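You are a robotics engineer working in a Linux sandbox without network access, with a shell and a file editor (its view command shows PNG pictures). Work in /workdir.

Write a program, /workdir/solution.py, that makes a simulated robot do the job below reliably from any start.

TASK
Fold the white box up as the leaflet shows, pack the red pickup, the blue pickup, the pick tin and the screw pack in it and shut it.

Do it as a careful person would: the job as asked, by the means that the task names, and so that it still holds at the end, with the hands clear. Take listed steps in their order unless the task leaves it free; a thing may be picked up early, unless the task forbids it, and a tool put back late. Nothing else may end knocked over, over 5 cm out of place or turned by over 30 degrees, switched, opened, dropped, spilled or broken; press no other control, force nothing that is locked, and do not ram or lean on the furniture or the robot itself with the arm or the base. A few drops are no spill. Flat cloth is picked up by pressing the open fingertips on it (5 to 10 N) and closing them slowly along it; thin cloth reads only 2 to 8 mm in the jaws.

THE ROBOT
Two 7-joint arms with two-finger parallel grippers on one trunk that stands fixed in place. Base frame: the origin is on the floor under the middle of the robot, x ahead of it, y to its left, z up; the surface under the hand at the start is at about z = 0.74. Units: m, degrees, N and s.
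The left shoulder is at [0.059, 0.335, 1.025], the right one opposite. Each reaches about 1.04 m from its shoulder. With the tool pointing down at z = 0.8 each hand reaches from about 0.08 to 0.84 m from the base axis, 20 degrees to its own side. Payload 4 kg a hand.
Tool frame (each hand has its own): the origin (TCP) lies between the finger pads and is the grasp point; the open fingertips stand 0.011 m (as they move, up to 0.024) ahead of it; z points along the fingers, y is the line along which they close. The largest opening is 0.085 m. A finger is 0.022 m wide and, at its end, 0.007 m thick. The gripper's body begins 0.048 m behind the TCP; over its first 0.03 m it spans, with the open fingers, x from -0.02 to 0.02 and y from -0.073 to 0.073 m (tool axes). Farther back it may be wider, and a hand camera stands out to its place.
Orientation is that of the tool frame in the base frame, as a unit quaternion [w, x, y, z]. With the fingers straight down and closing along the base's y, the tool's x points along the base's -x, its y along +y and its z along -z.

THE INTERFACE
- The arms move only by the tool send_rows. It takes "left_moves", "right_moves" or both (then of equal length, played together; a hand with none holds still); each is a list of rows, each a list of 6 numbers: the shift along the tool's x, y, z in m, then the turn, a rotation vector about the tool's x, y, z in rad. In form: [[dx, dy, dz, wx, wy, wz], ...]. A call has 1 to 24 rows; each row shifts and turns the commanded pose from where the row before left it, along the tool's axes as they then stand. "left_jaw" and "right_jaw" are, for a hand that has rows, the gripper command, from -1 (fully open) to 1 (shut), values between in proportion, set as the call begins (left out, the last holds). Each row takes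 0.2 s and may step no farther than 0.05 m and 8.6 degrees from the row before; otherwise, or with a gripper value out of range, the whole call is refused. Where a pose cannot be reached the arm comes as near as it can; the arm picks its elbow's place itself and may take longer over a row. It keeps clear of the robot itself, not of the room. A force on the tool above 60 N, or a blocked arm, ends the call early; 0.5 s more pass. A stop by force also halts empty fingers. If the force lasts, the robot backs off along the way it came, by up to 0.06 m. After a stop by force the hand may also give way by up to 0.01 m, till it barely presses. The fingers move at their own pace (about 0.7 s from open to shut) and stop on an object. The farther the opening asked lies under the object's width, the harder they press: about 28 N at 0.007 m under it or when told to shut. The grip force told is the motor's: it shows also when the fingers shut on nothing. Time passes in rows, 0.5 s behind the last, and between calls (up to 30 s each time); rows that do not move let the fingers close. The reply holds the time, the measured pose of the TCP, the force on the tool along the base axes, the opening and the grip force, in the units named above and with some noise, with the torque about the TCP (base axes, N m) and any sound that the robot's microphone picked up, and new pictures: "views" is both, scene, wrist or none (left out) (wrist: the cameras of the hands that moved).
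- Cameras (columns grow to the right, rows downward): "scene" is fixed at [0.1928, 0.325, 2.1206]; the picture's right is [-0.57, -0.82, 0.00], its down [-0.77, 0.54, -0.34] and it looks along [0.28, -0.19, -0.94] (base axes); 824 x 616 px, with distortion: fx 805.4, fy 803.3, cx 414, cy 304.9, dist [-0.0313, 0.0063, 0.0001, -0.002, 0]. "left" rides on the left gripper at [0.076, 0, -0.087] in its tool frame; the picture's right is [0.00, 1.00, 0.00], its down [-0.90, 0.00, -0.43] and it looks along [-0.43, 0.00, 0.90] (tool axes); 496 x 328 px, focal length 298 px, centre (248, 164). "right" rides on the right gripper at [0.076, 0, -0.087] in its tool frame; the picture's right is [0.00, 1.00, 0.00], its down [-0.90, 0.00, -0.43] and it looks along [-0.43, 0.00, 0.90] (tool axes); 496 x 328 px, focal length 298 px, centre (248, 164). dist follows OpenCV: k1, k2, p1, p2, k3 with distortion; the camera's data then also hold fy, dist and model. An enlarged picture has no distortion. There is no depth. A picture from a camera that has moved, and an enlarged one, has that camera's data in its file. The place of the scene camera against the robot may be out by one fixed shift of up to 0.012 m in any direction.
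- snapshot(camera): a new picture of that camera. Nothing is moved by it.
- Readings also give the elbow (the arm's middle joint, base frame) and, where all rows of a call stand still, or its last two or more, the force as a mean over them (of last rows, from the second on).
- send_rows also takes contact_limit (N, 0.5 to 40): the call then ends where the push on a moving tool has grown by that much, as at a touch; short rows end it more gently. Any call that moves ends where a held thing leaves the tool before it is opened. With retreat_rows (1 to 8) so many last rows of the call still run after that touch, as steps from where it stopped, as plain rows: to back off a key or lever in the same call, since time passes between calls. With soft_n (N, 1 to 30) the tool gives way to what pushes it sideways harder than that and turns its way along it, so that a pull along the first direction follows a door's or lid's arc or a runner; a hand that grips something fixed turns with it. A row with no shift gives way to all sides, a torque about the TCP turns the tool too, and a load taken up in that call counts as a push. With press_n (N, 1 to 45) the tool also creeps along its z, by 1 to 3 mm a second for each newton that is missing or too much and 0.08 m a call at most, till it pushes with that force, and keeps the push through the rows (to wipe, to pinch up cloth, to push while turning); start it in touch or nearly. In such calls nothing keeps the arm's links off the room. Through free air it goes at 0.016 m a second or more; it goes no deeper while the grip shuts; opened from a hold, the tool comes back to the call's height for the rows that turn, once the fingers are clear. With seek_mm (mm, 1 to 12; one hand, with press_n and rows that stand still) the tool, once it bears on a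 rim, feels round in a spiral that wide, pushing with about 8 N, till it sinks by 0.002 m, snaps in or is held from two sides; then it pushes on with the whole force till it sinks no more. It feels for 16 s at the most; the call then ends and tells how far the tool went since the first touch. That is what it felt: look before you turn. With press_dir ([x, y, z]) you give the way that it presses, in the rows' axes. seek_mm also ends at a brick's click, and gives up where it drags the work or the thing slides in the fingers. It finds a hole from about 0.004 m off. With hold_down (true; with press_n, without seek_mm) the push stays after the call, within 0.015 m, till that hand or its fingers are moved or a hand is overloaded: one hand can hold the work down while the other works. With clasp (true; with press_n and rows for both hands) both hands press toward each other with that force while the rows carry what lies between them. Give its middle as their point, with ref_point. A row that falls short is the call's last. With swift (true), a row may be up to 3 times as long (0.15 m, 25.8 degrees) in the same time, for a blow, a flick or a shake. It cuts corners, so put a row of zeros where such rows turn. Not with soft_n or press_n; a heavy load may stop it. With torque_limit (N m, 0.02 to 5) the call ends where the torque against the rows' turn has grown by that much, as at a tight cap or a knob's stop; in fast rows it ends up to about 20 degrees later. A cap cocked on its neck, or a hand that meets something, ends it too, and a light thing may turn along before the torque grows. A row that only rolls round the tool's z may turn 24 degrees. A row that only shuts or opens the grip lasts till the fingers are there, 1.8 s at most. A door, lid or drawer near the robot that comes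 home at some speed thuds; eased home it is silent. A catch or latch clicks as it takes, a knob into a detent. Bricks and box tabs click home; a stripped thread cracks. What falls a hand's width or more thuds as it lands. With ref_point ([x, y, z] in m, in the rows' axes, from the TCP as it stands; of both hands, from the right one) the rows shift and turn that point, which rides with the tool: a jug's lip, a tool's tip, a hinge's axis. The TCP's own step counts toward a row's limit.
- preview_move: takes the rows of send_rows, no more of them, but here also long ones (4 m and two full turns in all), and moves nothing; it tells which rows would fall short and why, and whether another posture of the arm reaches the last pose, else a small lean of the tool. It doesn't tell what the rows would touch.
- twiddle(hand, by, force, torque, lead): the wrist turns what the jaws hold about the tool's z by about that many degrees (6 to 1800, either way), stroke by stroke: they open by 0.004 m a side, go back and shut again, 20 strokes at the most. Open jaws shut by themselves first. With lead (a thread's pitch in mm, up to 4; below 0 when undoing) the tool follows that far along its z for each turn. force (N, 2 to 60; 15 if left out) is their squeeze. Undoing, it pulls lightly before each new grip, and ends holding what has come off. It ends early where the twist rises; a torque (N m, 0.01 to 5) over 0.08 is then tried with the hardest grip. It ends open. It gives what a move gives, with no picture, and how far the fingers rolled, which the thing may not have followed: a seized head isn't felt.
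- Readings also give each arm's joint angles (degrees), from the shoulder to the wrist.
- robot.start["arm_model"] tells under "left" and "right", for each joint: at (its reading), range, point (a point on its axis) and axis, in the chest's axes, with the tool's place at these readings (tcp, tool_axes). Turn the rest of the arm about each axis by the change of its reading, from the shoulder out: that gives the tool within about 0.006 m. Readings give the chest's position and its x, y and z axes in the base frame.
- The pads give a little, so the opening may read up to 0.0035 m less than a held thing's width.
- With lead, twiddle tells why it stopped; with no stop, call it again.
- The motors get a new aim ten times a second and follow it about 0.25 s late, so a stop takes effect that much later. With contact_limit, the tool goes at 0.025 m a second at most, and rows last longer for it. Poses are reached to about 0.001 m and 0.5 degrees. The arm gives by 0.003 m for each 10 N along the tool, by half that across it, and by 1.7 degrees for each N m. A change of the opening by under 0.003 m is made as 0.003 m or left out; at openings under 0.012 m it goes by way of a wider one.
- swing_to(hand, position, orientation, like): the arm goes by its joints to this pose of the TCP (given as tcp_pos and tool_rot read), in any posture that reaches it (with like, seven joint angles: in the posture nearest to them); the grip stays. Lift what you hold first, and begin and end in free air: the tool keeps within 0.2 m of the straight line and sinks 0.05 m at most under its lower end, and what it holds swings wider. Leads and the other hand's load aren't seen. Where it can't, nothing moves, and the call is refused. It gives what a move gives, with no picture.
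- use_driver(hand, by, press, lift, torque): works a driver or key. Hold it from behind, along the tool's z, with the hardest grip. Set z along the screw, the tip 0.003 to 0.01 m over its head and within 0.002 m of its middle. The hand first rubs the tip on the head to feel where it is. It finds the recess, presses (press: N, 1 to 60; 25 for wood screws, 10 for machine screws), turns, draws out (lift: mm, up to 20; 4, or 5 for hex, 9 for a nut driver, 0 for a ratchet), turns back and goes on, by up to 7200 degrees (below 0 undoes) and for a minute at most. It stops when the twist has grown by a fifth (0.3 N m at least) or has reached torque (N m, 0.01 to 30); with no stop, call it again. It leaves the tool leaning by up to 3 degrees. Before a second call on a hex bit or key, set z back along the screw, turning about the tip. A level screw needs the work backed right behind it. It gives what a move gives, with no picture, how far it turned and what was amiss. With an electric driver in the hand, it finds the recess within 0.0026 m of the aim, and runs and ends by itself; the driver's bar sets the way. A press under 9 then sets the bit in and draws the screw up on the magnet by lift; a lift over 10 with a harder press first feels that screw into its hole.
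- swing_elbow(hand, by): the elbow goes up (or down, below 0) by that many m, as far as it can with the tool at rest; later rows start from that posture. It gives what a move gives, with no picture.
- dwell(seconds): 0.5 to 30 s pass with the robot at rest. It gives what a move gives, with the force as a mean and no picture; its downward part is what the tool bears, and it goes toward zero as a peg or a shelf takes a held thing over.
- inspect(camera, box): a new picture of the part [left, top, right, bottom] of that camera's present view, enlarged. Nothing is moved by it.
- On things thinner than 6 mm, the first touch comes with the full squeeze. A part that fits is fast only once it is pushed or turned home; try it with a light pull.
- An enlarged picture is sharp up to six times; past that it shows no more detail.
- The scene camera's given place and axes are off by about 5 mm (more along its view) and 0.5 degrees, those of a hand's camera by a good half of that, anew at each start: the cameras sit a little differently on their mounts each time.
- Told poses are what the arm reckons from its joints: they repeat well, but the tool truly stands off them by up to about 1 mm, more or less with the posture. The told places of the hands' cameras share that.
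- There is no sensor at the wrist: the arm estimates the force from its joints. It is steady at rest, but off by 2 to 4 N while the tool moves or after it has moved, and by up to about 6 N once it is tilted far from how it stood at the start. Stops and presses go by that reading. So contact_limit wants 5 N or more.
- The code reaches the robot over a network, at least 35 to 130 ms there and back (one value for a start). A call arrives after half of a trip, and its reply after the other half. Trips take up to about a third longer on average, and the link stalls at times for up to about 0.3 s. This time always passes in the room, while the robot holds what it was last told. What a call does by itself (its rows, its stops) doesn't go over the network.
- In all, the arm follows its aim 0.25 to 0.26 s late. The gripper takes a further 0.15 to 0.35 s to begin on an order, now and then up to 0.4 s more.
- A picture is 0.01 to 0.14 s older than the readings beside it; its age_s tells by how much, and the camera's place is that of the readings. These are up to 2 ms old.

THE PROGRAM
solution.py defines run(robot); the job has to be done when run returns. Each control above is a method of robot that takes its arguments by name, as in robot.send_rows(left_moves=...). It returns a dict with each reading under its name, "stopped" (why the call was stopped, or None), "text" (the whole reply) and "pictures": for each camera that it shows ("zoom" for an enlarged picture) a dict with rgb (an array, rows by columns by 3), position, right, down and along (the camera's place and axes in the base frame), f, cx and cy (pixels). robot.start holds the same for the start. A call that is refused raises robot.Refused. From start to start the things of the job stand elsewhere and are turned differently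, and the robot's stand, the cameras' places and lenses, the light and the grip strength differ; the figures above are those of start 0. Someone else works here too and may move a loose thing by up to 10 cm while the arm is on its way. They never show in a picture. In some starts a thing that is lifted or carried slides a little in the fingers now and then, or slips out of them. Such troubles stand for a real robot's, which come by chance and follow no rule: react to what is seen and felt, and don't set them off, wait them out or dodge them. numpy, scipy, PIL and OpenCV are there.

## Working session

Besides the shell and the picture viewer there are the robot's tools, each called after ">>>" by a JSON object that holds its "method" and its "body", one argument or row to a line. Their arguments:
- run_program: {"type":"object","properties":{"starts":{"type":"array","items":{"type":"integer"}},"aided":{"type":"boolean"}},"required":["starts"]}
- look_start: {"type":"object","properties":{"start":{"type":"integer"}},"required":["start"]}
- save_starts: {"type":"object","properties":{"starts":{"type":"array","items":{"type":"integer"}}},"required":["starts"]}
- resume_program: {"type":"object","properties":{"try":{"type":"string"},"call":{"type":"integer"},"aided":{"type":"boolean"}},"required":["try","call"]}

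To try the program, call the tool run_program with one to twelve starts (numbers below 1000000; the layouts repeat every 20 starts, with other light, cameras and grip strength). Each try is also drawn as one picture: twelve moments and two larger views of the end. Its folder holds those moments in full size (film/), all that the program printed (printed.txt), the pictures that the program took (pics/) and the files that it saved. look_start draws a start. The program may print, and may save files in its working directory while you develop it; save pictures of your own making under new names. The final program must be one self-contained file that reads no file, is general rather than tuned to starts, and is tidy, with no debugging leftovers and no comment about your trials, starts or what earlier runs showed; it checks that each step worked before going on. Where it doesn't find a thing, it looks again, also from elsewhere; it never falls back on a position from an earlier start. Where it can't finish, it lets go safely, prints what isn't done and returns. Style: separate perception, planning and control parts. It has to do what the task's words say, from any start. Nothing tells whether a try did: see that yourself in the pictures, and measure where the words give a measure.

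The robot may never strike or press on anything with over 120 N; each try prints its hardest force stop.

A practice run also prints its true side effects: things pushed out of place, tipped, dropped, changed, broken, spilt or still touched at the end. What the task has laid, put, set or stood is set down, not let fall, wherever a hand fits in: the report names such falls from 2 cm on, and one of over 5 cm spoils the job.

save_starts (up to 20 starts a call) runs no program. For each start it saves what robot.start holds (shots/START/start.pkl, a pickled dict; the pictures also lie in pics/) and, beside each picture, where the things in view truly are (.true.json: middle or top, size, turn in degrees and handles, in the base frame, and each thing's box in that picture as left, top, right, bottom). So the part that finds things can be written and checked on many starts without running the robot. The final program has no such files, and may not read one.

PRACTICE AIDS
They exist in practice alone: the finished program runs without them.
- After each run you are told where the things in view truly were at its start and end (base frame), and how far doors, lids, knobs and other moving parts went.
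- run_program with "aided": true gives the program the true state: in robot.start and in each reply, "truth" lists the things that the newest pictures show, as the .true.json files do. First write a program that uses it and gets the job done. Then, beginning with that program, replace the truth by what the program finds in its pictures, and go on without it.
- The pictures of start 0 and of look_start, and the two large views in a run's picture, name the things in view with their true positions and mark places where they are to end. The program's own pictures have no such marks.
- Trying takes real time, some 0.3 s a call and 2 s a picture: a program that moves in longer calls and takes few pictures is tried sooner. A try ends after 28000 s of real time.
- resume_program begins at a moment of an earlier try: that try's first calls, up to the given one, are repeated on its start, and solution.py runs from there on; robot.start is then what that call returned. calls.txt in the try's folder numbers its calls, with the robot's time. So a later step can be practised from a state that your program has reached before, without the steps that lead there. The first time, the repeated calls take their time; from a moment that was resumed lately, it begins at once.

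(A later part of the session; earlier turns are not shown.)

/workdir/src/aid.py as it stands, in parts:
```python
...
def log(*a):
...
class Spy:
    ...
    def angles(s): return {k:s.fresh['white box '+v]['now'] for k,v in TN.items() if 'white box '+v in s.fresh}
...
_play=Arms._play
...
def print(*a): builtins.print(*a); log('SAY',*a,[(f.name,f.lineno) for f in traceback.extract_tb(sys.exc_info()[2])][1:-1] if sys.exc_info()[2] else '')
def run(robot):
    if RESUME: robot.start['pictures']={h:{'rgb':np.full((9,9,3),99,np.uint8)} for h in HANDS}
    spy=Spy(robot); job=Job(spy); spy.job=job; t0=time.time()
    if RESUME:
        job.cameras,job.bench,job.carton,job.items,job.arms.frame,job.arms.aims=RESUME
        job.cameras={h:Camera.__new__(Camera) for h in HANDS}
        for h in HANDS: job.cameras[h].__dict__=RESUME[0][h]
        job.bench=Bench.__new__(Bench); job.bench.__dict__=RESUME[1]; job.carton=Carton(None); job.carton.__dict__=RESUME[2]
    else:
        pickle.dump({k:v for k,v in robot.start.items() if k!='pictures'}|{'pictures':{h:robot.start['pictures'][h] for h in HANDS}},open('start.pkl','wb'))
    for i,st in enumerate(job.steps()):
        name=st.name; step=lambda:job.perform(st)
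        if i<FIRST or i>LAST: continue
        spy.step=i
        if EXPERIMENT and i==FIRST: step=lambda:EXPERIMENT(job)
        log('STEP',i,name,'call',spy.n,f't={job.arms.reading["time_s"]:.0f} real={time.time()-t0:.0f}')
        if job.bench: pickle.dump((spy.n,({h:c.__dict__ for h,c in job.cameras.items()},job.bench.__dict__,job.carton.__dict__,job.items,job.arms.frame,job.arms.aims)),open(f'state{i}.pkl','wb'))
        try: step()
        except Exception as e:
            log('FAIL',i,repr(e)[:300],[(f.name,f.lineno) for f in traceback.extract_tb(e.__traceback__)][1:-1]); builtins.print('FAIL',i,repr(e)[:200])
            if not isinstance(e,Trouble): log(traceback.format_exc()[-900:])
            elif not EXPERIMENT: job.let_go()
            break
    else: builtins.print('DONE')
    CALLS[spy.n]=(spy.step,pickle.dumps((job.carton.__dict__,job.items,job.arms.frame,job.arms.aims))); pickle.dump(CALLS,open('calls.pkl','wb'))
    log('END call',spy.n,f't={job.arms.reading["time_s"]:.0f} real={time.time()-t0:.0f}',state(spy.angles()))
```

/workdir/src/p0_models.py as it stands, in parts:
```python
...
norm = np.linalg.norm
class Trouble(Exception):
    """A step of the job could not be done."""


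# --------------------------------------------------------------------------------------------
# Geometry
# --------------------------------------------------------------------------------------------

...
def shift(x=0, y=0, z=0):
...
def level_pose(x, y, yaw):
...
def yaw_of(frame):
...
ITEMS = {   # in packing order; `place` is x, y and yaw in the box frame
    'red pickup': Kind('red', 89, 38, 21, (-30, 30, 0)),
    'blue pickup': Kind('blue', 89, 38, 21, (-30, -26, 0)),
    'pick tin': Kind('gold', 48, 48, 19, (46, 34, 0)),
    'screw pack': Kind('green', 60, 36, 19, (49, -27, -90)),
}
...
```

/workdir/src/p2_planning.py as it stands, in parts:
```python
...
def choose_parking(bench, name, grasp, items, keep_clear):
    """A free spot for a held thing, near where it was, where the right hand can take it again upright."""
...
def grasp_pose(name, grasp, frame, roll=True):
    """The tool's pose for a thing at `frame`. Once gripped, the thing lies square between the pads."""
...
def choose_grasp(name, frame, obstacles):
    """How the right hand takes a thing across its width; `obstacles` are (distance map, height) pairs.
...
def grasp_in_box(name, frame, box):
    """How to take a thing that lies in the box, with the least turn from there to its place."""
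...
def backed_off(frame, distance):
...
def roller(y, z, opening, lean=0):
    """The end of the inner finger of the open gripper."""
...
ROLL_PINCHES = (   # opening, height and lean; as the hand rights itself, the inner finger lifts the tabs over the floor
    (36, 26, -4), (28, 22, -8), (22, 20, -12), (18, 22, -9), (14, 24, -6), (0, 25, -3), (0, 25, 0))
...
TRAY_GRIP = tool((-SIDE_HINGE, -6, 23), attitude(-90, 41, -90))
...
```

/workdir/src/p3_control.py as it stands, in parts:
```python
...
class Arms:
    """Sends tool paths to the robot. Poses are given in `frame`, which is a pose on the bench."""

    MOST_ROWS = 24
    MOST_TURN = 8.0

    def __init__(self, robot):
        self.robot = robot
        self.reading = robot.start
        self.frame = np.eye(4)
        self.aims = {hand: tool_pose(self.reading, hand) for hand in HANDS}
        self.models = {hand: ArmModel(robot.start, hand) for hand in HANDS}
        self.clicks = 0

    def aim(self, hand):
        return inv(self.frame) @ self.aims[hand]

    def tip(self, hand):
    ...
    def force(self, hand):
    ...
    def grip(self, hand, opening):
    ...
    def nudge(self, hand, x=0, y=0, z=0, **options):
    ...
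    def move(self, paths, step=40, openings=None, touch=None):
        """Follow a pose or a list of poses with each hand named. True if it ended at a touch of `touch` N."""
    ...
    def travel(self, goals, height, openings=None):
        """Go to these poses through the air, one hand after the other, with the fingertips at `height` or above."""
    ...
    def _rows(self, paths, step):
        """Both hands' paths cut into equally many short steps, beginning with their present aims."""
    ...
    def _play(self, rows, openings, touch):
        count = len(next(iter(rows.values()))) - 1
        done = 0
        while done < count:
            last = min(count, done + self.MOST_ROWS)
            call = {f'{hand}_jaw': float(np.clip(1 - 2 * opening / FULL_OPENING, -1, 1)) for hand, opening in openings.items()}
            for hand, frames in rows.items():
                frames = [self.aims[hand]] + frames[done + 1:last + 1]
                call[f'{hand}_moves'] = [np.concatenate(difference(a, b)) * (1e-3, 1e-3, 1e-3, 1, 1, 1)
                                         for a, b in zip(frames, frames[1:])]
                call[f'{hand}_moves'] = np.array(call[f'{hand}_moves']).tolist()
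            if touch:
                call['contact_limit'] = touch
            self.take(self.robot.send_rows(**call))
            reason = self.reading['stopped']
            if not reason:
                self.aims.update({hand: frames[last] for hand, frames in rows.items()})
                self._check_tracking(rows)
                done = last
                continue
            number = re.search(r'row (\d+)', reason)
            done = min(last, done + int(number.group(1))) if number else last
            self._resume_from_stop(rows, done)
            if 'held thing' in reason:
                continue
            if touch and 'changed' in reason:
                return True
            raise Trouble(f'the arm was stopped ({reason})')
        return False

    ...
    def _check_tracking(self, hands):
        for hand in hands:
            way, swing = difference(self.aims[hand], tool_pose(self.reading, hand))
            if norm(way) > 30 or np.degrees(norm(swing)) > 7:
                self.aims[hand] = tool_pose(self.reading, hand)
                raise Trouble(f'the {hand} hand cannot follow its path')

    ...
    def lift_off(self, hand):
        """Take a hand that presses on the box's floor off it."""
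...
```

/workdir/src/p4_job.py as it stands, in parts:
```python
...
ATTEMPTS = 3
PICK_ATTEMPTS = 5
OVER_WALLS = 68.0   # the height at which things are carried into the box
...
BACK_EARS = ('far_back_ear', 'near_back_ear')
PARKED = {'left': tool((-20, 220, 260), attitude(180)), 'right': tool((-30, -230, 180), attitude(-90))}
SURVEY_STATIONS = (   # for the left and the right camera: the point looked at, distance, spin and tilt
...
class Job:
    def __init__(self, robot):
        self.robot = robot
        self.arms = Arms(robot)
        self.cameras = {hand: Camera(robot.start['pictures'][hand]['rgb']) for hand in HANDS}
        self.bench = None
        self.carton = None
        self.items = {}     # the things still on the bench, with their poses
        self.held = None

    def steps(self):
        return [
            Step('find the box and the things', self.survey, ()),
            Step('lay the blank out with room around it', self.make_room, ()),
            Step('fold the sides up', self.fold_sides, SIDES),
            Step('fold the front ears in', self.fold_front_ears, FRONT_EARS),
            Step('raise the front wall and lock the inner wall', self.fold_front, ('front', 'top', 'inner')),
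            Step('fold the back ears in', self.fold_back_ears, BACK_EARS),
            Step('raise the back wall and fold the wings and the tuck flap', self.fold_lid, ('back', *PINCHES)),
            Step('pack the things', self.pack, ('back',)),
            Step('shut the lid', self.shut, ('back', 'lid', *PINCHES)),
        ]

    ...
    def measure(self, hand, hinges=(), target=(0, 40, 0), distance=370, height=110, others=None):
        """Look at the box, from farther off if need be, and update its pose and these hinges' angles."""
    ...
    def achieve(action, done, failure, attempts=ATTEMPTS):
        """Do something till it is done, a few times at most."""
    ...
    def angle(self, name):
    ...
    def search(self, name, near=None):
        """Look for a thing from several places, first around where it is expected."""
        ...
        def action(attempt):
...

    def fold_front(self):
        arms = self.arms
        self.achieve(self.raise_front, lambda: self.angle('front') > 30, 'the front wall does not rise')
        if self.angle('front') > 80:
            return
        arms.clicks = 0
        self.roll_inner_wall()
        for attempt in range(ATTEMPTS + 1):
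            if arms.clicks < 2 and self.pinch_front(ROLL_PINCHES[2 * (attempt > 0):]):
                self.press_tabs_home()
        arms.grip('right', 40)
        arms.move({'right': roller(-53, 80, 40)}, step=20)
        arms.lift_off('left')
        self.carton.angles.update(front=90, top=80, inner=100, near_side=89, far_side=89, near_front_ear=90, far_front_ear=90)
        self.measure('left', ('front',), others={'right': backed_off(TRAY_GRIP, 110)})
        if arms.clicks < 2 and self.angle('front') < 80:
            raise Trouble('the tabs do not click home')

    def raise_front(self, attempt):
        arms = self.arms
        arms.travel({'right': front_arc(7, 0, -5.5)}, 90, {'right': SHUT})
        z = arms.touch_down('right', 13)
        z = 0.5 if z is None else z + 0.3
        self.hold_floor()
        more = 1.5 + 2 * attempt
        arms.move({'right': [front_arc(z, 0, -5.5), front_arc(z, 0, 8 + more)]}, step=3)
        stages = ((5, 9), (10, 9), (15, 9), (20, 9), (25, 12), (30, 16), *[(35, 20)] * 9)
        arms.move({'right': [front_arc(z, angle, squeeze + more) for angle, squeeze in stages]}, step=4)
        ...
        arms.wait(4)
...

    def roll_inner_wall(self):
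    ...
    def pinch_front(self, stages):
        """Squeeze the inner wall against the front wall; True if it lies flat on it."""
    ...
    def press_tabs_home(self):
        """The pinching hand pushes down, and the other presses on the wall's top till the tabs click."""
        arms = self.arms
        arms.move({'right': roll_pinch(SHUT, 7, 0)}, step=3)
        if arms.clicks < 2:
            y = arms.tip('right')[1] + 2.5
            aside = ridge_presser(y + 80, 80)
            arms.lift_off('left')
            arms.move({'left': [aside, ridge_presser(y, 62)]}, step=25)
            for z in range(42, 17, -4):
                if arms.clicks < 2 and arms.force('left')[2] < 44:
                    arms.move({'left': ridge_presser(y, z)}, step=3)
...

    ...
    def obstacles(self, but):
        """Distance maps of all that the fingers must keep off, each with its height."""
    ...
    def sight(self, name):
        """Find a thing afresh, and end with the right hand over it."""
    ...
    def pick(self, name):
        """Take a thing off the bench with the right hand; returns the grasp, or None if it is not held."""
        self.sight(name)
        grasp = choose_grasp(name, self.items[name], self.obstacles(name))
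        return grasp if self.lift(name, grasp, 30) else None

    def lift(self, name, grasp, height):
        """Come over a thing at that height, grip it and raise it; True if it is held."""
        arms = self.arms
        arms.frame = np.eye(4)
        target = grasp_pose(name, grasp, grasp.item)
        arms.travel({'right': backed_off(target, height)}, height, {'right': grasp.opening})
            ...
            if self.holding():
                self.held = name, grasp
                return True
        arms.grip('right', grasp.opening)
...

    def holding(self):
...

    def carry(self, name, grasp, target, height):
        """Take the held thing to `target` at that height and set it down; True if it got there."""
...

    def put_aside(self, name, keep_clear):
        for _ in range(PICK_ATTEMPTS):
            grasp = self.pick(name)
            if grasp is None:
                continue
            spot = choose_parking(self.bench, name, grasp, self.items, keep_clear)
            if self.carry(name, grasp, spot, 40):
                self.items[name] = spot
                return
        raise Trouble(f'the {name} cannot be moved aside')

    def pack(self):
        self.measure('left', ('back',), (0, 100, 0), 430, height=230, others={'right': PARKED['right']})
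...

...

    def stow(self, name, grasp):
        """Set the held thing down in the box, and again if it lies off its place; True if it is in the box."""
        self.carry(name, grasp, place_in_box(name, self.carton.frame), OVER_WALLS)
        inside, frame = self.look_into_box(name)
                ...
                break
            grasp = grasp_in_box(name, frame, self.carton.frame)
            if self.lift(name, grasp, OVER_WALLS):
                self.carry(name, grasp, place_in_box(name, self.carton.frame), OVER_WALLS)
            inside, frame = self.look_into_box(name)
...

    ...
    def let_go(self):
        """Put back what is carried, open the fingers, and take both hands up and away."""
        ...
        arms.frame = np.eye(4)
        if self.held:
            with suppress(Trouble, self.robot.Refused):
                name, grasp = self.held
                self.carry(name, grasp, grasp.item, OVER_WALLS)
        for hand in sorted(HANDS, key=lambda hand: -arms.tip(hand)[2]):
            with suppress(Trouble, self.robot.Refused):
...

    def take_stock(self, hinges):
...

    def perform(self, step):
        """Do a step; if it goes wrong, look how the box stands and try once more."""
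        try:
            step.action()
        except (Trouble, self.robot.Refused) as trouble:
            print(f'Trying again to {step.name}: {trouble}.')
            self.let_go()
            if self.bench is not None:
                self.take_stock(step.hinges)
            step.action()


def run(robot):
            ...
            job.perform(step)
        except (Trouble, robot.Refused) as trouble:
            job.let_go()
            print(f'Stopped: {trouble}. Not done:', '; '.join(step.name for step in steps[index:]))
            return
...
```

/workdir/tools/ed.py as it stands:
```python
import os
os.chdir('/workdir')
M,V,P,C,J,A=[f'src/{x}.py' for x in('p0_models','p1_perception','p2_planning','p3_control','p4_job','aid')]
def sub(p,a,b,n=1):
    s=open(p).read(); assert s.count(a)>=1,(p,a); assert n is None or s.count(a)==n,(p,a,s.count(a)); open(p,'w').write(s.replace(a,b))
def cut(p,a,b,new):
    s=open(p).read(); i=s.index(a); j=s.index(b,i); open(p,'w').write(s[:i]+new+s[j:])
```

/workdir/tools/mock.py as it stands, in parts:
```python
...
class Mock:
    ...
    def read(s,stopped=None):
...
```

```bash
cd /workdir; python3 - <<'E'
import re,glob
for d in sorted(glob.glob('runs/06[3458]_start*')):
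    L=[l for l in open(d+'/log.txt') if 'fold_side' in l and not l.startswith('  ')]
    for i,l in enumerate(L):
        m=re.match(r'\d+ \S+ r \[(-1\d\d\.\d) \S+ (\S+)\] e\[(\S+) \S+ (\S+)\] F\[(\S+) (\S+) (\S+)\].*\| l \[(\S+)',l)
        if m and float(m[5])<-9 and 'STOP' in L[i-4]+L[i-5]:
            t=[x for x in L[i-5:i] if 'STOP' in x][-1]; z0=re.search(r' r \[(\S+) \S+ (\S+)\]',t)
            a=re.search(r'ns=(\d+)',L[i+1]); 
            print(d[5:],'touch',z0[2],'x',m[1],'z',m[2],'F',m[5],m[6],m[7],'hold',m[8],'->',a[1] if a else 'FAIL')
E
```

```text
063_start0 touch -0.5 x -145.2 z 0.0 F -16 -6 6 hold 38.6 -> 26
063_start13 touch 1.0 x -146.1 z 1.4 F -16 -6 4 hold 38.1 -> 27
063_start2 touch 0.2 x -143.9 z 0.4 F -15 -5 4 hold 38.0 -> 28
063_start6 touch -0.3 x -146.5 z -0.4 F -14 -2 1 hold 37.7 -> 29
064_start1 touch -0.2 x -146.6 z 0.3 F -16 -4 4 hold 37.8 -> FAIL
064_start1 touch -0.2 x -146.3 z 0.2 F -19 -5 3 hold 37.5 -> 30
064_start10 touch -0.1 x -145.3 z 0.4 F -15 -3 6 hold 37.3 -> FAIL
064_start10 touch -0.2 x -145.2 z 0.3 F -19 -4 4 hold 38.0 -> 28
064_start3 touch -0.1 x -144.2 z 0.3 F -15 -2 4 hold 38.1 -> FAIL
064_start3 touch -0.1 x -144.0 z 0.1 F -20 -4 6 hold 39.2 -> 26
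064_start4 touch 0.3 x -144.9 z 0.6 F -19 -1 4 hold 38.1 -> 29
064_start5 touch 0.5 x -145.5 z 0.9 F -18 -6 5 hold 38.8 -> FAIL
064_start5 touch 0.6 x -145.0 z 0.7 F -21 -4 6 hold 38.6 -> 28
064_start7 touch -0.5 x -145.3 z -0.2 F -16 -5 4 hold 38.5 -> 26
064_start8 touch 0.4 x -145.7 z 0.7 F -15 -4 5 hold 38.1 -> 4
064_start9 touch -0.4 x -146.2 z 0.1 F -16 -2 4 hold 38.0 -> 27
065_start11 touch -0.2 x -142.1 z 0.3 F -19 -3 6 hold 40.9 -> 22
065_start12 touch -0.1 x -142.9 z -0.1 F -19 -3 5 hold 40.0 -> 24
065_start14 touch -0.6 x -143.0 z -0.3 F -16 -4 4 hold 38.6 -> 23
065_start15 touch -0.1 x -144.4 z 0.2 F -19 -2 5 hold 39.6 -> 24
065_start16 touch -0.1 x -143.4 z 0.4 F -21 -3 5 hold 39.4 -> 23
065_start17 touch -0.3 x -143.9 z -0.1 F -17 -4 6 hold 39.6 -> 21
065_start18 touch -0.1 x -144.4 z 0.2 F -21 -0 3 hold 38.3 -> 25
065_start19 touch 0.2 x -146.5 z 0.2 F -22 -6 6 hold 38.1 -> 23
068_start20 touch -0.2 x -145.4 z 0.4 F -18 -7 5 hold 38.1 -> FAIL
068_start20 touch -0.1 x -143.0 z 0.1 F -19 -5 4 hold 39.7 -> 22
068_start21 touch -0.4 x -144.8 z 0.1 F -19 -6 3 hold 37.9 -> 24
068_start22 touch -0.7 x -144.3 z -0.2 F -16 -3 9 hold 38.8 -> 23
068_start23 touch 0.0 x -145.7 z 0.4 F -22 -5 4 hold 38.7 -> 3
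068_start24 touch -0.3 x -144.5 z 0.2 F -21 -3 6 hold 38.3 -> 24
068_start25 touch 0.0 x -144.2 z 0.3 F -21 -4 3 hold 39.7 -> 24
068_start26 touch -0.5 x -143.5 z 0.1 F -17 -3 4 hold 37.9 -> 25
068_start27 touch 0.0 x -142.8 z 0.1 F -17 -5 3 hold 39.0 -> FAIL
068_start27 touch 0.0 x -140.8 z 0.0 F -20 -5 3 hold 40.7 -> 24
068_start28 touch 0.0 x -143.4 z 0.7 F -18 -4 4 hold 38.4 -> 23
068_start29 touch 0.0 x -144.2 z 0.7 F -18 -7 4 hold 38.2 -> FAIL
068_start29 touch 0.0 x -142.8 z 0.2 F -19 -5 4 hold 39.5 -> 21
068_start30 touch -0.4 x -144.2 z 0.1 F -19 -6 6 hold 38.3 -> 23
068_start31 touch 0.9 x -142.5 z 1.1 F -19 -2 4 hold 40.5 -> FAIL
068_start31 touch 1.0 x -141.6 z 1.2 F -24 -3 7 hold 42.2 -> 22
```

```bash
cd /workdir; python3 - <<'E'
import re,glob
for d in sorted(glob.glob('runs/06[3458]_start*')):
    for l in open(d+'/log.txt'):
        m=re.match(r'  FIT (\S+) moved \[(\S+) (\S+) (\S+)\]',l)
        if m and (max(abs(float(m[2])),abs(float(m[3])))>14 or abs(float(m[4]))>5): print(d[5:],l[:75].strip())
E
```

```text
063_start13 FIT 069_drag_blank moved [8.6 5.7 6.1]  err [1.3 -1.3 -0.1] true
063_start6 FIT 053_drag_blank moved [-8.5 -2.5 -6.2]  err [0.6 -1.1 -0.2] true
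065_start11 FIT 054_drag_blank moved [2.2 1.6 -7.4]  err [0.5 -2.1 -0.0] true
065_start17 FIT 054_drag_blank moved [-2.6 -1.7 6.0]  err [1.2 -0.4 -0.4] true
068_start23 FIT 058_drag_blank moved [6.6 1.9 5.2]  err [1.8 2.1 -0.3] true
068_start26 FIT 057_drag_blank moved [-5.9 -1.0 -6.1]  err [-0.8 -0.5 -0.1] true
068_start31 FIT 058_drag_blank moved [6.5 1.3 -8.8]  err [0.7 -0.4 0.2] true
```

```bash
cd /workdir; cat > /tmp/e1.py <<'E'
exec(open('tools/ed.py').read())
sub(M,'''    """A step of the job could not be done."""
''','''    """A step of the job could not be done."""


class Slip(Trouble):
    """The thing that was being carried has left the fingers."""
''')
sub(C,'''        self.clicks = 0

''','''        self.clicks = 0
        self.load = None    # the name of the thing in the right hand, and how it is gripped

''')
sub(C,'''            if 'held thing' in reason:
                continue
''','''            if 'held thing' in reason:
                if self.load:
                    raise Slip(f'the {self.load[0]} has slipped out')
                rest = {hand: frames[min(done + 1, count):] for hand, frames in rows.items()}
                return self._play(self._rows(rest, self.MOST_STEP), openings, touch)
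''')
sub(C,'''    MOST_TURN = 8.0
''','''    MOST_STEP = 45.0
    MOST_TURN = 8.0
''')
sub(C,', 45)',', self.MOST_STEP)',3)
sub(C,'''            if norm(way) > 30 or np.degrees(norm(swing)) > 7:
''','''            give = 1 + norm(self.force(hand)) / 40
            if norm(way) > 28 * give or np.degrees(norm(swing)) > 7 * give:
''')
sub(J,'''        self.held = None

    def steps''','''
    def steps''')
sub(J,'''                self.held = name, grasp
''','''                arms.load = name, grasp
''')
cut(J,'    def carry(','    def put_aside','''    def carry(self, target, height):
        """Take the held thing to `target` at that height and set it down; True if it got there."""
        arms = self.arms
        name, grasp = arms.load
        place = grasp_pose(name, grasp, target, roll=False)
        with suppress(Slip):
            arms.travel({'right': shift(z=height - target[2, 3]) @ place}, height)
            if self.holding():
                arms.move({'right': shift(z=25) @ place}, step=15)
                arms.move({'right': place}, step=5, touch=7)
        arrived = self.holding()
        arms.load = None
        if name in self.items:
            self.items[name] = target if arrived else level_pose(*arms.tip('right')[:2], yaw_of(grasp.item))
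        arms.grip('right', ITEMS[name].width + 6)
        arms.nudge('right', z=max(20, 95 - arms.tip('right')[2]), step=20)
        return arrived

''')
cut(J,'    def put_aside','    def pack(','''    def put_aside(self, name, keep_clear):
        for _ in range(PICK_ATTEMPTS):
            if self.pick(name):
                spot = choose_parking(self.bench, *self.arms.load, self.items, keep_clear)
                if self.carry(spot, 40):
                    return
        raise Trouble(f'the {name} cannot be moved aside')

''')
sub(J,'''returns the grasp, or None if it is not held."""
        self.sight(name)
        grasp = choose_grasp(name, self.items[name], self.obstacles(name))
        return grasp if self.lift(name, grasp, 30) else None
''','''True if it is held."""
        self.sight(name)
        return self.lift(name, choose_grasp(name, self.items[name], self.obstacles(name)), 30)
''')
sub(J,'''        grasp = self.pick(name)
        if grasp is not None and self.stow(name, grasp):
''','''        if self.pick(name) and self.stow(name):
''')
sub(J,'def stow(self, name, grasp)','def stow(self, name)')
sub(J,'self.carry(name, grasp, place_in_box','self.carry(place_in_box',2)
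sub(J,'''            grasp = grasp_in_box(name, frame, self.carton.frame)
            if self.lift(name, grasp, OVER_WALLS):
''','''            if self.lift(name, grasp_in_box(name, frame, self.carton.frame), OVER_WALLS):
''')
sub(J,'''        if self.held:
            with suppress(Trouble, self.robot.Refused):
                name, grasp = self.held
                self.carry(name, grasp, grasp.item, OVER_WALLS)
''','''        if arms.load:
            with suppress(Trouble, self.robot.Refused):
                self.carry(arms.load[1].item, OVER_WALLS)
            arms.load = None
''')
sub(J,'''step=25)
        self.held = None
''','''step=25)
''')
cut(J,'    def fold_front(self)','    def raise_front','''    def fold_front(self):
        arms = self.arms
        if not self.tabs_clicked():
            self.achieve(self.raise_front, lambda: self.angle('front') > 30, 'the front wall does not rise')
            self.roll_inner_wall()
            self.carton.angles.update(DOUBLED_FRONT)
            for attempt in range(ATTEMPTS + 1):
                if not self.tabs_clicked() and self.pinch_front(ROLL_PINCHES[2 * (attempt > 0):]):
                    self.press_tabs_home()
            arms.grip('right', 40)
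            arms.move({'right': roller(-53, 80, 40)}, step=20)
            arms.lift_off('left')
        self.measure('left', ('front',), others={'right': backed_off(TRAY_GRIP, 110)})
        if not self.tabs_clicked():
            raise Trouble('the tabs do not click home')

    def tabs_clicked(self):
        return self.arms.clicks >= 2

''')
sub(J,'''        if arms.clicks < 2:
            y =''','''        if not self.tabs_clicked():
            y =''')
sub(J,'''            for z in range(42, 17, -4):
                if arms.clicks < 2 and arms.force('left')[2] < 44:''','''            for z in range(42, 9, -4):
                if not self.tabs_clicked() and arms.force('left')[2] < 46:''')
sub(J,'''PARKED = {''','''DOUBLED_FRONT = dict(front=90, top=80, inner=100, near_side=89, far_side=89, near_front_ear=90, far_front_ear=90)
PARKED = {''')
cut(J,'    def perform','\n\ndef run','''    def perform(self, step):
        """Do a step; if it goes wrong, look how the box stands and try again."""
        for attempt in range(ATTEMPTS):
            try:
                if attempt and self.bench is not None:
                    self.take_stock(step.hinges)
                return step.action()
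            except (Trouble, self.robot.Refused) as trouble:
                print(f'Trouble while trying to {step.name}: {trouble}.')
                self.let_go()
        raise Trouble(f'the robot could not {step.name}')
''')
sub(J,'''        except (Trouble, robot.Refused) as trouble:
            job.let_go()
            print(f'Stopped: {trouble}. Not done:',''','''        except Trouble as trouble:
            print(f'Stopped: {trouble}. Not done:',''')
sub(A,'''            elif not EXPERIMENT: job.let_go()
''','')
E
python3 /tmp/e1.py; grep -n "held\b" src/*.py; cat tools/mock.py | head -50
```

```text
src/p2_planning.py:144:    """A free spot for a held thing, near where it was, where the right hand can take it again upright."""
src/p3_control.py:148:            if 'held thing' in reason:
src/p4_job.py:11:CREASE_TIME = 5.0   # a fold keeps more of its angle when it is held for a few seconds
src/p4_job.py:177:            held = arms.aim(holder)
src/p4_job.py:179:                       holder: [held, shift(x=sign * 8) @ held]}, step=3)
src/p4_job.py:183:                                side_finger(sign, edge + 6, z + 2)], holder: held}, step=10)
src/p4_job.py:383:        """Take a thing off the bench with the right hand; True if it is held."""
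src/p4_job.py:388:        """Come over a thing at that height, grip it and raise it; True if it is held."""
src/p4_job.py:407:        """Take the held thing to `target` at that height and set it down; True if it got there."""
src/p4_job.py:447:        """Set the held thing down in the box, and again if it lies off its place; True if it is in the box."""
"""dry run: kinematic robot, pictures faked from the start's scene picture; prints reach / hand gap problems"""
import sys,pickle,json,os,numpy as np,cv2
sys.path.insert(0,'/workdir/tools'); from rect import proj
os.chdir('/tmp'); G={}; exec(open('/workdir/solution.py').read(),G); globals().update({k:v for k,v in G.items() if k not in('__name__','print')})
class Mock:
    class Refused(Exception): pass
    def __init__(s,i):
        s.start=pickle.load(open(f'/workdir/shots/{i}/start.pkl','rb')); s.D={}; s.i=i
        for c in('scene','left','right'): s.D.update({t['name']:t for t in json.load(open(f'/workdir/shots/{i}/pics/000_{c}.true.json'))['things']})
        s.P={h:tool_pose(s.start,h) for h in HANDS}; s.w={h:85.3 for h in HANDS}; s.t=0; s.q={h:s.start[h+'_joint angles'] for h in HANDS}; s.bad={}; s.rows=0; s.gap={}
    def read(s,stopped=None):
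        r=dict(stopped=stopped,text='heard: click, click',time_s=s.t)
        for h in HANDS:
            q=Rotation.from_matrix(s.P[h][:3,:3]).as_quat()
            r.update({h+'_tool_rot':[q[3],*q[:3]],h+'_tcp_pos':(s.P[h][:3,3]+(0,0,740))/1000,h+'_width':max(s.w[h],3)/1000,h+'_wrist_force':np.array([0,0,20.]),h+'_finger_force':10,h+'_joint angles':s.q[h],h+'_elbow':[0]*3})
        return r
    def dwell(s,seconds): s.t+=seconds; return s.read()
    def send_rows(s,**k):
        n=len(k.get('left_moves') or k['right_moves']); assert n<=24; s.t+=.2*n+.5; s.rows+=n
        for i in range(n):
            for h in HANDS:
                if h+'_jaw' in k: s.w[h]=(1-k[h+'_jaw'])*42.65
                if h+'_moves' in k:
                    r=np.array(k[h+'_moves'][i]); assert norm(r[:3])<=.05 and norm(r[3:])<=np.radians(8.6),r
                    s.P[h]=s.P[h]@pose(Rotation.from_rotvec(r[3:]).as_matrix(),r[:3]*1000); d=stretch(h,s.P[h])
                    if not 255<d<725: key=caller()+h[0]; s.bad[key]=round(d) if key not in s.bad or abs(d-490)>abs(s.bad[key]-490) else s.bad[key]
        g=hand_gap(s.P['left'],s.w['left'],s.P['right'],s.w['right'])
        if g<10: s.gap[caller()]=round(g)
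        return s.read()
    def swing_to(s,hand,position,orientation,like):
        s.P[hand]=tool_pose({hand+'_tool_rot':orientation,hand+'_tcp_pos':position},hand); s.q[hand]=like; s.t+=2
        w,r=difference(ArmModel(s.start,hand).tool_at(np.array(like)),s.P[hand])
        if norm(w)>2 or norm(r)>.01 or abs(like[2])>20: s.bad[caller()+'swing']=np.round(like)
        return s.read()
    def snapshot(s,camera): return {'pictures':{camera:s.start['pictures'][camera]}}
def fake(m):
    if os.path.exists(f'/workdir/dev/map{m.i}.pkl'):
        blank,items,d=pickle.load(open(f'/workdir/dev/map{m.i}.pkl','rb')); bench=Bench.__new__(Bench); bench.__dict__=d; return blank,items,bench
    b=m.D['white box']; blank=level_pose(b['centre'][0]*1e3,b['centre'][1]*1e3,b['yaw'])
    items={n:level_pose(m.D[n]['centre'][0]*1e3,m.D[n]['centre'][1]*1e3,m.D[n]['yaw']) for n in ITEMS}
    bench=Bench.__new__(Bench); x,y=BENCH.points[...,0],BENCH.points[...,1]
    bench.front,bench.wall=fr,wl=[(345,710),(285,750),(345,645),(345,575),(245,530),(395,750),(195,630),(345,700),(360,685),(305,680),(295,630),(400,630),(300,585),(300,695),(335,680),(355,710),(305,535),(345,645),(220,620),(240,680)][m.i]
    tall=BENCH.drawn([patch(fr+385,fr+580,wl-650,wl-230)])|(y>wl); small=[patch(fr+155,fr+315,wl-1100,wl-905)]
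    bench.room=BENCH.distance(tall|BENCH.drawn(small)); bench.headroom=BENCH.distance(tall)
    return blank,items,bench
for i in map(int,sys.argv[1:]):
    m=Mock(i); blank,items,bench=fake(m); J=[]; out=[]
    G['log']=lambda *a:out.append(' '.join(map(str,a))) if a[0] in('  PLAN','FAIL','  GAP','SAY') or 'Trace' in str(a[0]) else None
    Job.view=lambda s,h:(J.append(s),None)[1]; Job.fit=lambda *a:True; Job.calibrate=lambda *a:None
    G['shows_in_box']=lambda *a:True; G['misplacement']=lambda *a:0; G['find_blank']=lambda v:blank; G['find_item']=lambda v,n,near=None,r=0:(J[0].items.get(n,items[n])).copy(); B0=G['Bench']; G['Bench']=lambda *a:bench
```

```bash
cd /workdir; grep -n -A22 "def pick" keep/src_065/p4_job.py | cut -c1-140 | head -44; for d in runs/06[345]_start*; do grep -H -B1 -E "(pick|carry).*held thing" $d/log.txt | cut -c1-175; done; for s in 22 24 27 29; do n=$(grep -E "carry.*held thing" runs/068_start$s/log.txt | cut -d' ' -f1); sed -n "$((n-2)),$((n))p" runs/068_start$s/calls.txt | tr '\n' ' '; ./ps 068.$s | grep -B1 -A28 -E "carry.*held thing" | grep -E "lift:1740|held thing|lift:1737" | head -3 | cut -c1-60; done
```

```text
369:    def pick(self, name):
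370-        """Take a thing off the bench with the right hand; returns the grasp, or None if it is not held."""
371-        arms, kind = self.arms, ITEMS[name]
372-        self.sight(name)
373-        grasp = choose_grasp(name, self.items[name], self.obstacles(name))
374-        target = grasp_pose(name, grasp, grasp.item)
375-        arms.travel({'right': backed_off(target, 28)}, 30, {'right': grasp.opening})
376-        if not arms.move({'right': target}, step=5, touch=8):
377-            arms.grip('right', kind.width - 5)
378-            arms.nudge('right', z=32, step=10)
379-            if self.holding():
380-                self.held = name, grasp
381-                return grasp
382-        arms.grip('right', grasp.opening)
383-        arms.withdraw('right', 50)
384-        return None
385-
386-    def holding(self):
387-        return self.arms.squeeze('right') > 4
388-
389-    def carry(self, name, grasp, target, height):
390-        """Take the held thing to `target` at that height and set it down; True if it got there."""
391-        arms = self.arms
runs/064_start8/log.txt-42 pick:1704 r [489.6 36.1 2.5] e[0 -1 -0] F[0 0 -0] w38 g20 s571 J-38,56,98 
runs/064_start8/log.txt:43 pick:1705 r [489.8 36.8 34.9] e[0 0 0] F[0 -0 -1] w33 s575 J-40,60,99 STOP  row 4 (right hand): the held thing left the tool; the commanded pose 
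runs/065_start18/log.txt-291 pick:1704 r [284.1 -123.4 1.6] e[0 -1 -1] F[-1 0 0] w38 g17 s313 J-26,21,41 
runs/065_start18/log.txt:292 pick:1705 r [284.4 -122.9 33.7] e[1 -0 0] F[-1 1 -1] w33 s320 J-36,28,46 STOP  row 4 (right hand): the held thing left the tool; the commanded pos
--
runs/065_start18/log.txt-315 pick:1704 r [325.8 -253.0 2.9] e[1 0 0] F[-1 1 0] w38 g18 s282 J-18,14,31 
runs/065_start18/log.txt:316 pick:1705 r [326.0 -252.8 34.6] e[1 0 0] F[-1 0 -1] w33 s290 J-28,22,37 STOP  row 4 (right hand): the held thing left the tool; the commanded pose
266 573.4 s send_rows 267 574.7 s send_rows 268 576.9 s send_rows 267 lift:1740 r [416 -113 37] e[1 1 1] F[2 1 2] w38 g18 
268 carry:1755 r [427 8 70] e[-0 -0 1] F[1 1 2] w33 STOP row
297 lift:1737 r [423 -22 35] e[0 -0 1] F[2 2 1] w60 
296 669.1 s send_rows 297 670.5 s send_rows 298 671.9 s send_rows 297 lift:1740 r [442 -180 35] e[0 -0 0] F[2 -1 -0] w48 g19 
298 carry:1755 r [463 -66 70] e[-1 0 1] F[0 0 1] w42 STOP ro
324 lift:1737 r [453 -120 34] e[-1 0 1] F[1 -1 -0] w70 
309 689.8 s send_rows 310 691.3 s send_rows 311 692.5 s send_rows 310 lift:1740 r [572 -118 37] e[1 -0 1] F[0 -0 -4] w38 g17 
311 carry:1755 r [547 -62 70] e[1 0 1] F[2 -4 -1] w32 STOP r
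334 lift:1737 r [571 -108 35] e[1 1 1] F[-0 -2 -1] w60 
321 698.7 s send_rows 322 700.1 s send_rows 323 701.6 s send_rows 322 lift:1740 r [482 -124 36] e[1 1 1] F[0 -2 -1] w48 g17 
323 carry:1755 r [491 15 71] e[-1 0 2] F[1 -1 -2] w43 STOP r
349 lift:1737 r [484 -53 35] e[-1 1 2] F[1 -1 -1] w70 
```

```bash
cd /workdir; ./mk && python3 tools/mock.py 2 6 2>&1 | cut -c1-250 | tail
```

```text
2 t=502 folding [502 155 0] [] from [502 145 -2]  ; packing [472 115 0] {} {'fold_side:1540': 4}
6 t=520 folding [394 268 0] [] from [358 238 -27]  ; packing [394 208 0] ; parking [492 16 -114] {} 
```

>>> {"method": "run_program", "body": {
  "starts": [32,33,34,35,36,37,38,39,40,41,42,43],
  "aided": true
}}

```text
start 32: the program ran to its end; ended at 989 s after 449 calls; force stops 0; side effects: none; picture: runs/069_start32/film.png
truly, at the start (base frame, m): white box middle [0.481, 0.086, 0.741], turned -6.0 degrees; red pickup middle [0.384, -0.197, 0.75], turned 43.0 degrees; white box inside top [0.481, 0.087, 0.743], turned -6.0 degrees; blue pickup middle [0.476, -0.189, 0.75], turned -79.0 degrees; pick tin middle [0.603, -0.109, 0.749], turned 129.0 degrees; screw pack middle [0.591, -0.265, 0.749], turned 178.0 degrees; cream dome knob middle [0.46, -0.325, 0.749], turned 90.0 degrees; cream dome knob middle [0.53, -0.325, 0.749], turned 90.0 degrees; control pot middle [0.439, -0.391, 0.756], turned -82.0 degrees; control pot middle [0.509, -0.388, 0.756], turned -102.0 degrees; white box left side middle [0.371, 0.097, 0.741], turned to 0.0 degrees (shut 90.0, open 0.0); cream dome knob middle [0.6, -0.325, 0.749], turned 90.0 degrees; white box front wall middle [0.47, -0.014, 0.741], turned to -0.0 degrees (shut 90.0, open 0.0); white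 box back wall middle [0.491, 0.186, 0.741], turned to -0.0 degrees (shut 90.0, open 0.0); white box wall top middle [0.468, -0.042, 0.741], turned to -0.0 degrees (shut 90.0, open 0.0); control pot middle [0.579, -0.39, 0.756], turned -85.0 degrees
truly, at the end (base frame, m): white box middle [0.472, 0.089, 0.741], turned -1.0 degrees; red pickup middle [0.443, 0.119, 0.753], turned 180.0 degrees; white box inside top [0.472, 0.091, 0.743], turned -1.0 degrees; blue pickup middle [0.44, 0.063, 0.753], turned -1.0 degrees; pick tin middle [0.518, 0.123, 0.752], turned -171.0 degrees; white box wall top middle [0.471, 0.016, 0.79], turned to 80.0 degrees (shut 90.0, open 0.0); white box front wall middle [0.471, 0.012, 0.766], turned to 89.5 degrees (shut 90.0, open 0.0); white box lid flap middle [0.471, 0.024, 0.772], turned to 87.5 degrees (shut 90.0, open 0.0); white box inner wall middle [0.471, 0.02, 0.767], turned to 99.0 degrees (shut 90.0, open 0.0); white box lid middle [0.472, 0.096, 0.79], turned to 92.0 degrees (shut 90.0, open 0.0); white box right lid wing middle [0.554, 0.092, 0.772], turned to 87.6 degrees (shut 90.0, open 0.0); white box left lid wing middle [0.389, 0.094, 0.772], turned to 87.8 degrees (shut 90.0, open 0.0); white box right side middle [0.559, 0.088, 0.766], turned to 89.1 degrees (shut 90.0, open 0.0); white box left side middle [0.385, 0.09, 0.766], turned to 89.8 degrees (shut 90.0, open 0.0); white box back wall middle [0.472, 0.167, 0.766], turned to 87.3 degrees (shut 90.0, open 0.0); cream dome knob middle [0.46, -0.325, 0.749], turned 90.0 degrees
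truly, parts that move: white box left side turns from 90 (shut) to 0 (open) degrees: 0 at the start, 0 to 134.4 on the way, 89.8 at the end; white box front wall turns from 90 (shut) to 0 (open) degrees: -0 at the start, -0 to 90.5 on the way, 89.5 at the end; white box back wall turns from 90 (shut) to 0 (open) degrees: -0 at the start, -1.3 to 90.5 on the way, 87.3 at the end; white box wall top turns from 90 (shut) to 0 (open) degrees: -0 at the start, -0 to 96.8 on the way, 80 at the end; white box left front ear turns from 90 (shut) to 0 (open) degrees: -0 at the start, -0.5 to 134.4 on the way, 89.6 at the end; white box left back ear turns from 90 (shut) to 0 (open) degrees: 0 at the start, -0.5 to 148 on the way, 89.4 at the end; white box left lid wing turns from 90 (shut) to 0 (open) degrees: 0 at the start, 0 to 103.3 on the way, 87.8 at the end; white box lid turns from 90 (shut) to 0 (open) degrees: 0 at the start, -0.8 to 92 on the way, 92 at the end
Trouble while trying to fold the sides up: the near side does not stay up.
DONE

start 33: the program ran to its end; ended at 812 s after 402 calls; force stops 0; side effects: none; picture: runs/069_start33/film.png
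truly, at the start (base frame, m): white box middle [0.521, 0.29, 0.742], turned 28.0 degrees; red pickup middle [0.391, -0.134, 0.75], turned 72.0 degrees; white box inside top [0.52, 0.292, 0.743], turned 28.0 degrees; blue pickup middle [0.369, 0.051, 0.75], turned 69.0 degrees; pick tin middle [0.541, 0.041, 0.749], turned -62.0 degrees; screw pack middle [0.498, -0.083, 0.749], turned -134.0 degrees; cream dome knob middle [0.53, -0.175, 0.749], turned 90.0 degrees; cream dome knob middle [0.46, -0.175, 0.749], turned 90.0 degrees; control pot middle [0.509, -0.238, 0.756], turned -102.0 degrees; cream dome knob middle [0.6, -0.175, 0.749], turned 90.0 degrees; control pot middle [0.579, -0.24, 0.756], turned -85.0 degrees; control pot middle [0.439, -0.241, 0.756], turned -82.0 degrees; jack socket middle [0.645, -0.24, 0.755], turned -96.0 degrees; white box left side middle [0.423, 0.238, 0.742], turned to -0.0 degrees (shut 90.0, open 0.0); white box left back ear middle [0.376, 0.327, 0.741], turned to 0.0 degrees (shut 90.0, open 0.0); white box back wall middle [0.473, 0.379, 0.741], turned to 0.0 degrees (shut 90.0, open 0.0)
truly, at the end (base frame, m): white box middle [0.427, 0.209, 0.741], turned 1.0 degrees; white box inside top [0.427, 0.211, 0.743], turned 1.0 degrees; blue pickup middle [0.396, 0.182, 0.753], turned -180.0 degrees; pick tin middle [0.476, 0.243, 0.752], turned -1.0 degrees; white box wall top middle [0.428, 0.135, 0.79], turned to 79.1 degrees (shut 90.0, open 0.0); white box front wall middle [0.428, 0.132, 0.766], turned to 89.5 degrees (shut 90.0, open 0.0); white box inner wall middle [0.428, 0.139, 0.767], turned to 99.9 degrees (shut 90.0, open 0.0); white box lid flap middle [0.428, 0.144, 0.769], turned to 86.5 degrees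 (shut 90.0, open 0.0); white box lid middle [0.427, 0.216, 0.789], turned to 93.1 degrees (shut 90.0, open 0.0); white box right lid wing middle [0.51, 0.214, 0.77], turned to 87.7 degrees (shut 90.0, open 0.0); white box right side middle [0.514, 0.21, 0.766], turned to 89.3 degrees (shut 90.0, open 0.0); white box left lid wing middle [0.344, 0.212, 0.77], turned to 87.8 degrees (shut 90.0, open 0.0); white box left side middle [0.341, 0.208, 0.766], turned to 89.9 degrees (shut 90.0, open 0.0); cream dome knob middle [0.46, -0.175, 0.749], turned 90.0 degrees; white box back wall middle [0.426, 0.287, 0.766], turned to 87.4 degrees (shut 90.0, open 0.0); white box right back ear middle [0.486, 0.283, 0.766], turned to 89.6 degrees (shut 90.0, open 0.0)
truly, parts that move: white box left side turns from 90 (shut) to 0 (open) degrees: -0 at the start, -0 to 135.9 on the way, 89.9 at the end; white box left back ear turns from 90 (shut) to 0 (open) degrees: 0 at the start, -3 to 147.2 on the way, 89.4 at the end; white box back wall turns from 90 (shut) to 0 (open) degrees: 0 at the start, -1.4 to 90.3 on the way, 87.4 at the end; white box left front ear turns from 90 (shut) to 0 (open) degrees: -0 at the start, -3 to 132.7 on the way, 89.6 at the end; white box front wall turns from 90 (shut) to 0 (open) degrees: -0 at the start, -0 to 90.5 on the way, 89.5 at the end; white box left lid wing turns from 90 (shut) to 0 (open) degrees: 0 at the start, 0 to 103.4 on the way, 87.8 at the end; white box lid turns from 90 (shut) to 0 (open) degrees: 0 at the start, -0.6 to 93.1 on the way, 93.1 at the end; white box right back ear turns from 90 (shut) to 0 (open) degrees: 0 at the start, -7.5 to 145.8 on the way, 89.6 at the end
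DONE

start 34: the program ran to its end; ended at 817 s after 387 calls; force stops 0; side effects: none; picture: runs/069_start34/film.png
truly, at the start (base frame, m): white box middle [0.545, 0.192, 0.741], turned 16.0 degrees; red pickup middle [0.448, -0.111, 0.75], turned 149.0 degrees; white box inside top [0.544, 0.194, 0.743], turned 16.0 degrees; blue pickup middle [0.622, -0.152, 0.75], turned 48.0 degrees; pick tin middle [0.65, -0.032, 0.749], turned -100.0 degrees; screw pack middle [0.759, -0.115, 0.749], turned -97.0 degrees; cream dome knob middle [0.51, -0.225, 0.749], turned 90.0 degrees; cream dome knob middle [0.58, -0.225, 0.749], turned 90.0 degrees; control pot middle [0.489, -0.291, 0.756], turned -82.0 degrees; control pot middle [0.559, -0.289, 0.756], turned -102.0 degrees; cream dome knob middle [0.65, -0.225, 0.749], turned 90.0 degrees; control pot middle [0.629, -0.291, 0.756], turned -85.0 degrees; jack socket middle [0.695, -0.29, 0.755], turned -96.0 degrees; white box left side middle [0.438, 0.163, 0.741], turned to 0.0 degrees (shut 90.0, open 0.0); white box left front ear middle [0.466, 0.064, 0.741], turned to -0.0 degrees (shut 90.0, open 0.0); white box left back ear middle [0.412, 0.259, 0.741], turned to 0.0 degrees (shut 90.0, open 0.0)
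truly, at the end (base frame, m): white box middle [0.471, 0.123, 0.741], turned 0.0 degrees; red pickup middle [0.437, 0.15, 0.753], turned -180.0 degrees; white box inside top [0.471, 0.124, 0.743], turned 0.0 degrees; blue pickup middle [0.438, 0.096, 0.753], turned 180.0 degrees; pick tin middle [0.516, 0.156, 0.752], turned -40.0 degrees; white box wall top middle [0.471, 0.049, 0.79], turned to 79.4 degrees (shut 90.0, open 0.0); white box front wall middle [0.471, 0.046, 0.766], turned to 89.5 degrees (shut 90.0, open 0.0); white box inner wall middle [0.471, 0.053, 0.767], turned to 99.6 degrees (shut 90.0, open 0.0); white box lid flap middle [0.471, 0.058, 0.769], turned to 86.8 degrees (shut 90.0, open 0.0); white box lid middle [0.471, 0.13, 0.789], turned to 92.9 degrees (shut 90.0, open 0.0); white box right lid wing middle [0.554, 0.127, 0.771], turned to 87.7 degrees (shut 90.0, open 0.0); white box left lid wing middle [0.388, 0.127, 0.771], turned to 87.8 degrees (shut 90.0, open 0.0); cream dome knob middle [0.51, -0.225, 0.749], turned 90.0 degrees; white box right side middle [0.558, 0.123, 0.766], turned to 89.2 degrees (shut 90.0, open 0.0); white box left side middle [0.384, 0.123, 0.766], turned to 89.9 degrees (shut 90.0, open 0.0); cream dome knob middle [0.58, -0.225, 0.749], turned 90.0 degrees
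truly, parts that move: white box left side turns from 90 (shut) to 0 (open) degrees: 0 at the start, 0 to 134.1 on the way, 89.9 at the end; white box left front ear turns from 90 (shut) to 0 (open) degrees: -0 at the start, -0 to 134.4 on the way, 89.6 at the end; white box left back ear turns from 90 (shut) to 0 (open) degrees: 0 at the start, 0 to 151.3 on the way, 89.4 at the end; white box inner wall turns from 90 (shut) to 0 (open) degrees: 0 at the start, 0 to 107.4 on the way, 99.6 at the end; white box back wall turns from 90 (shut) to 0 (open) degrees: -0 at the start, -1.4 to 90.5 on the way, 87.4 at the end; white box left lid wing turns from 90 (shut) to 0 (open) degrees: 0 at the start, 0 to 102.7 on the way, 87.8 at the end; white box lid turns from 90 (shut) to 0 (open) degrees: 0 at the start, -0.7 to 92.9 on the way, 92.9 at the end; white box lid flap turns from 90 (shut) to 0 (open) degrees: 0 at the start, -1 to 106.6 on the way, 86.8 at the end
DONE

start 35: the program ran to its end; ended at 862 s after 412 calls; force stops 0; side effects: none; picture: runs/069_start35/film.png
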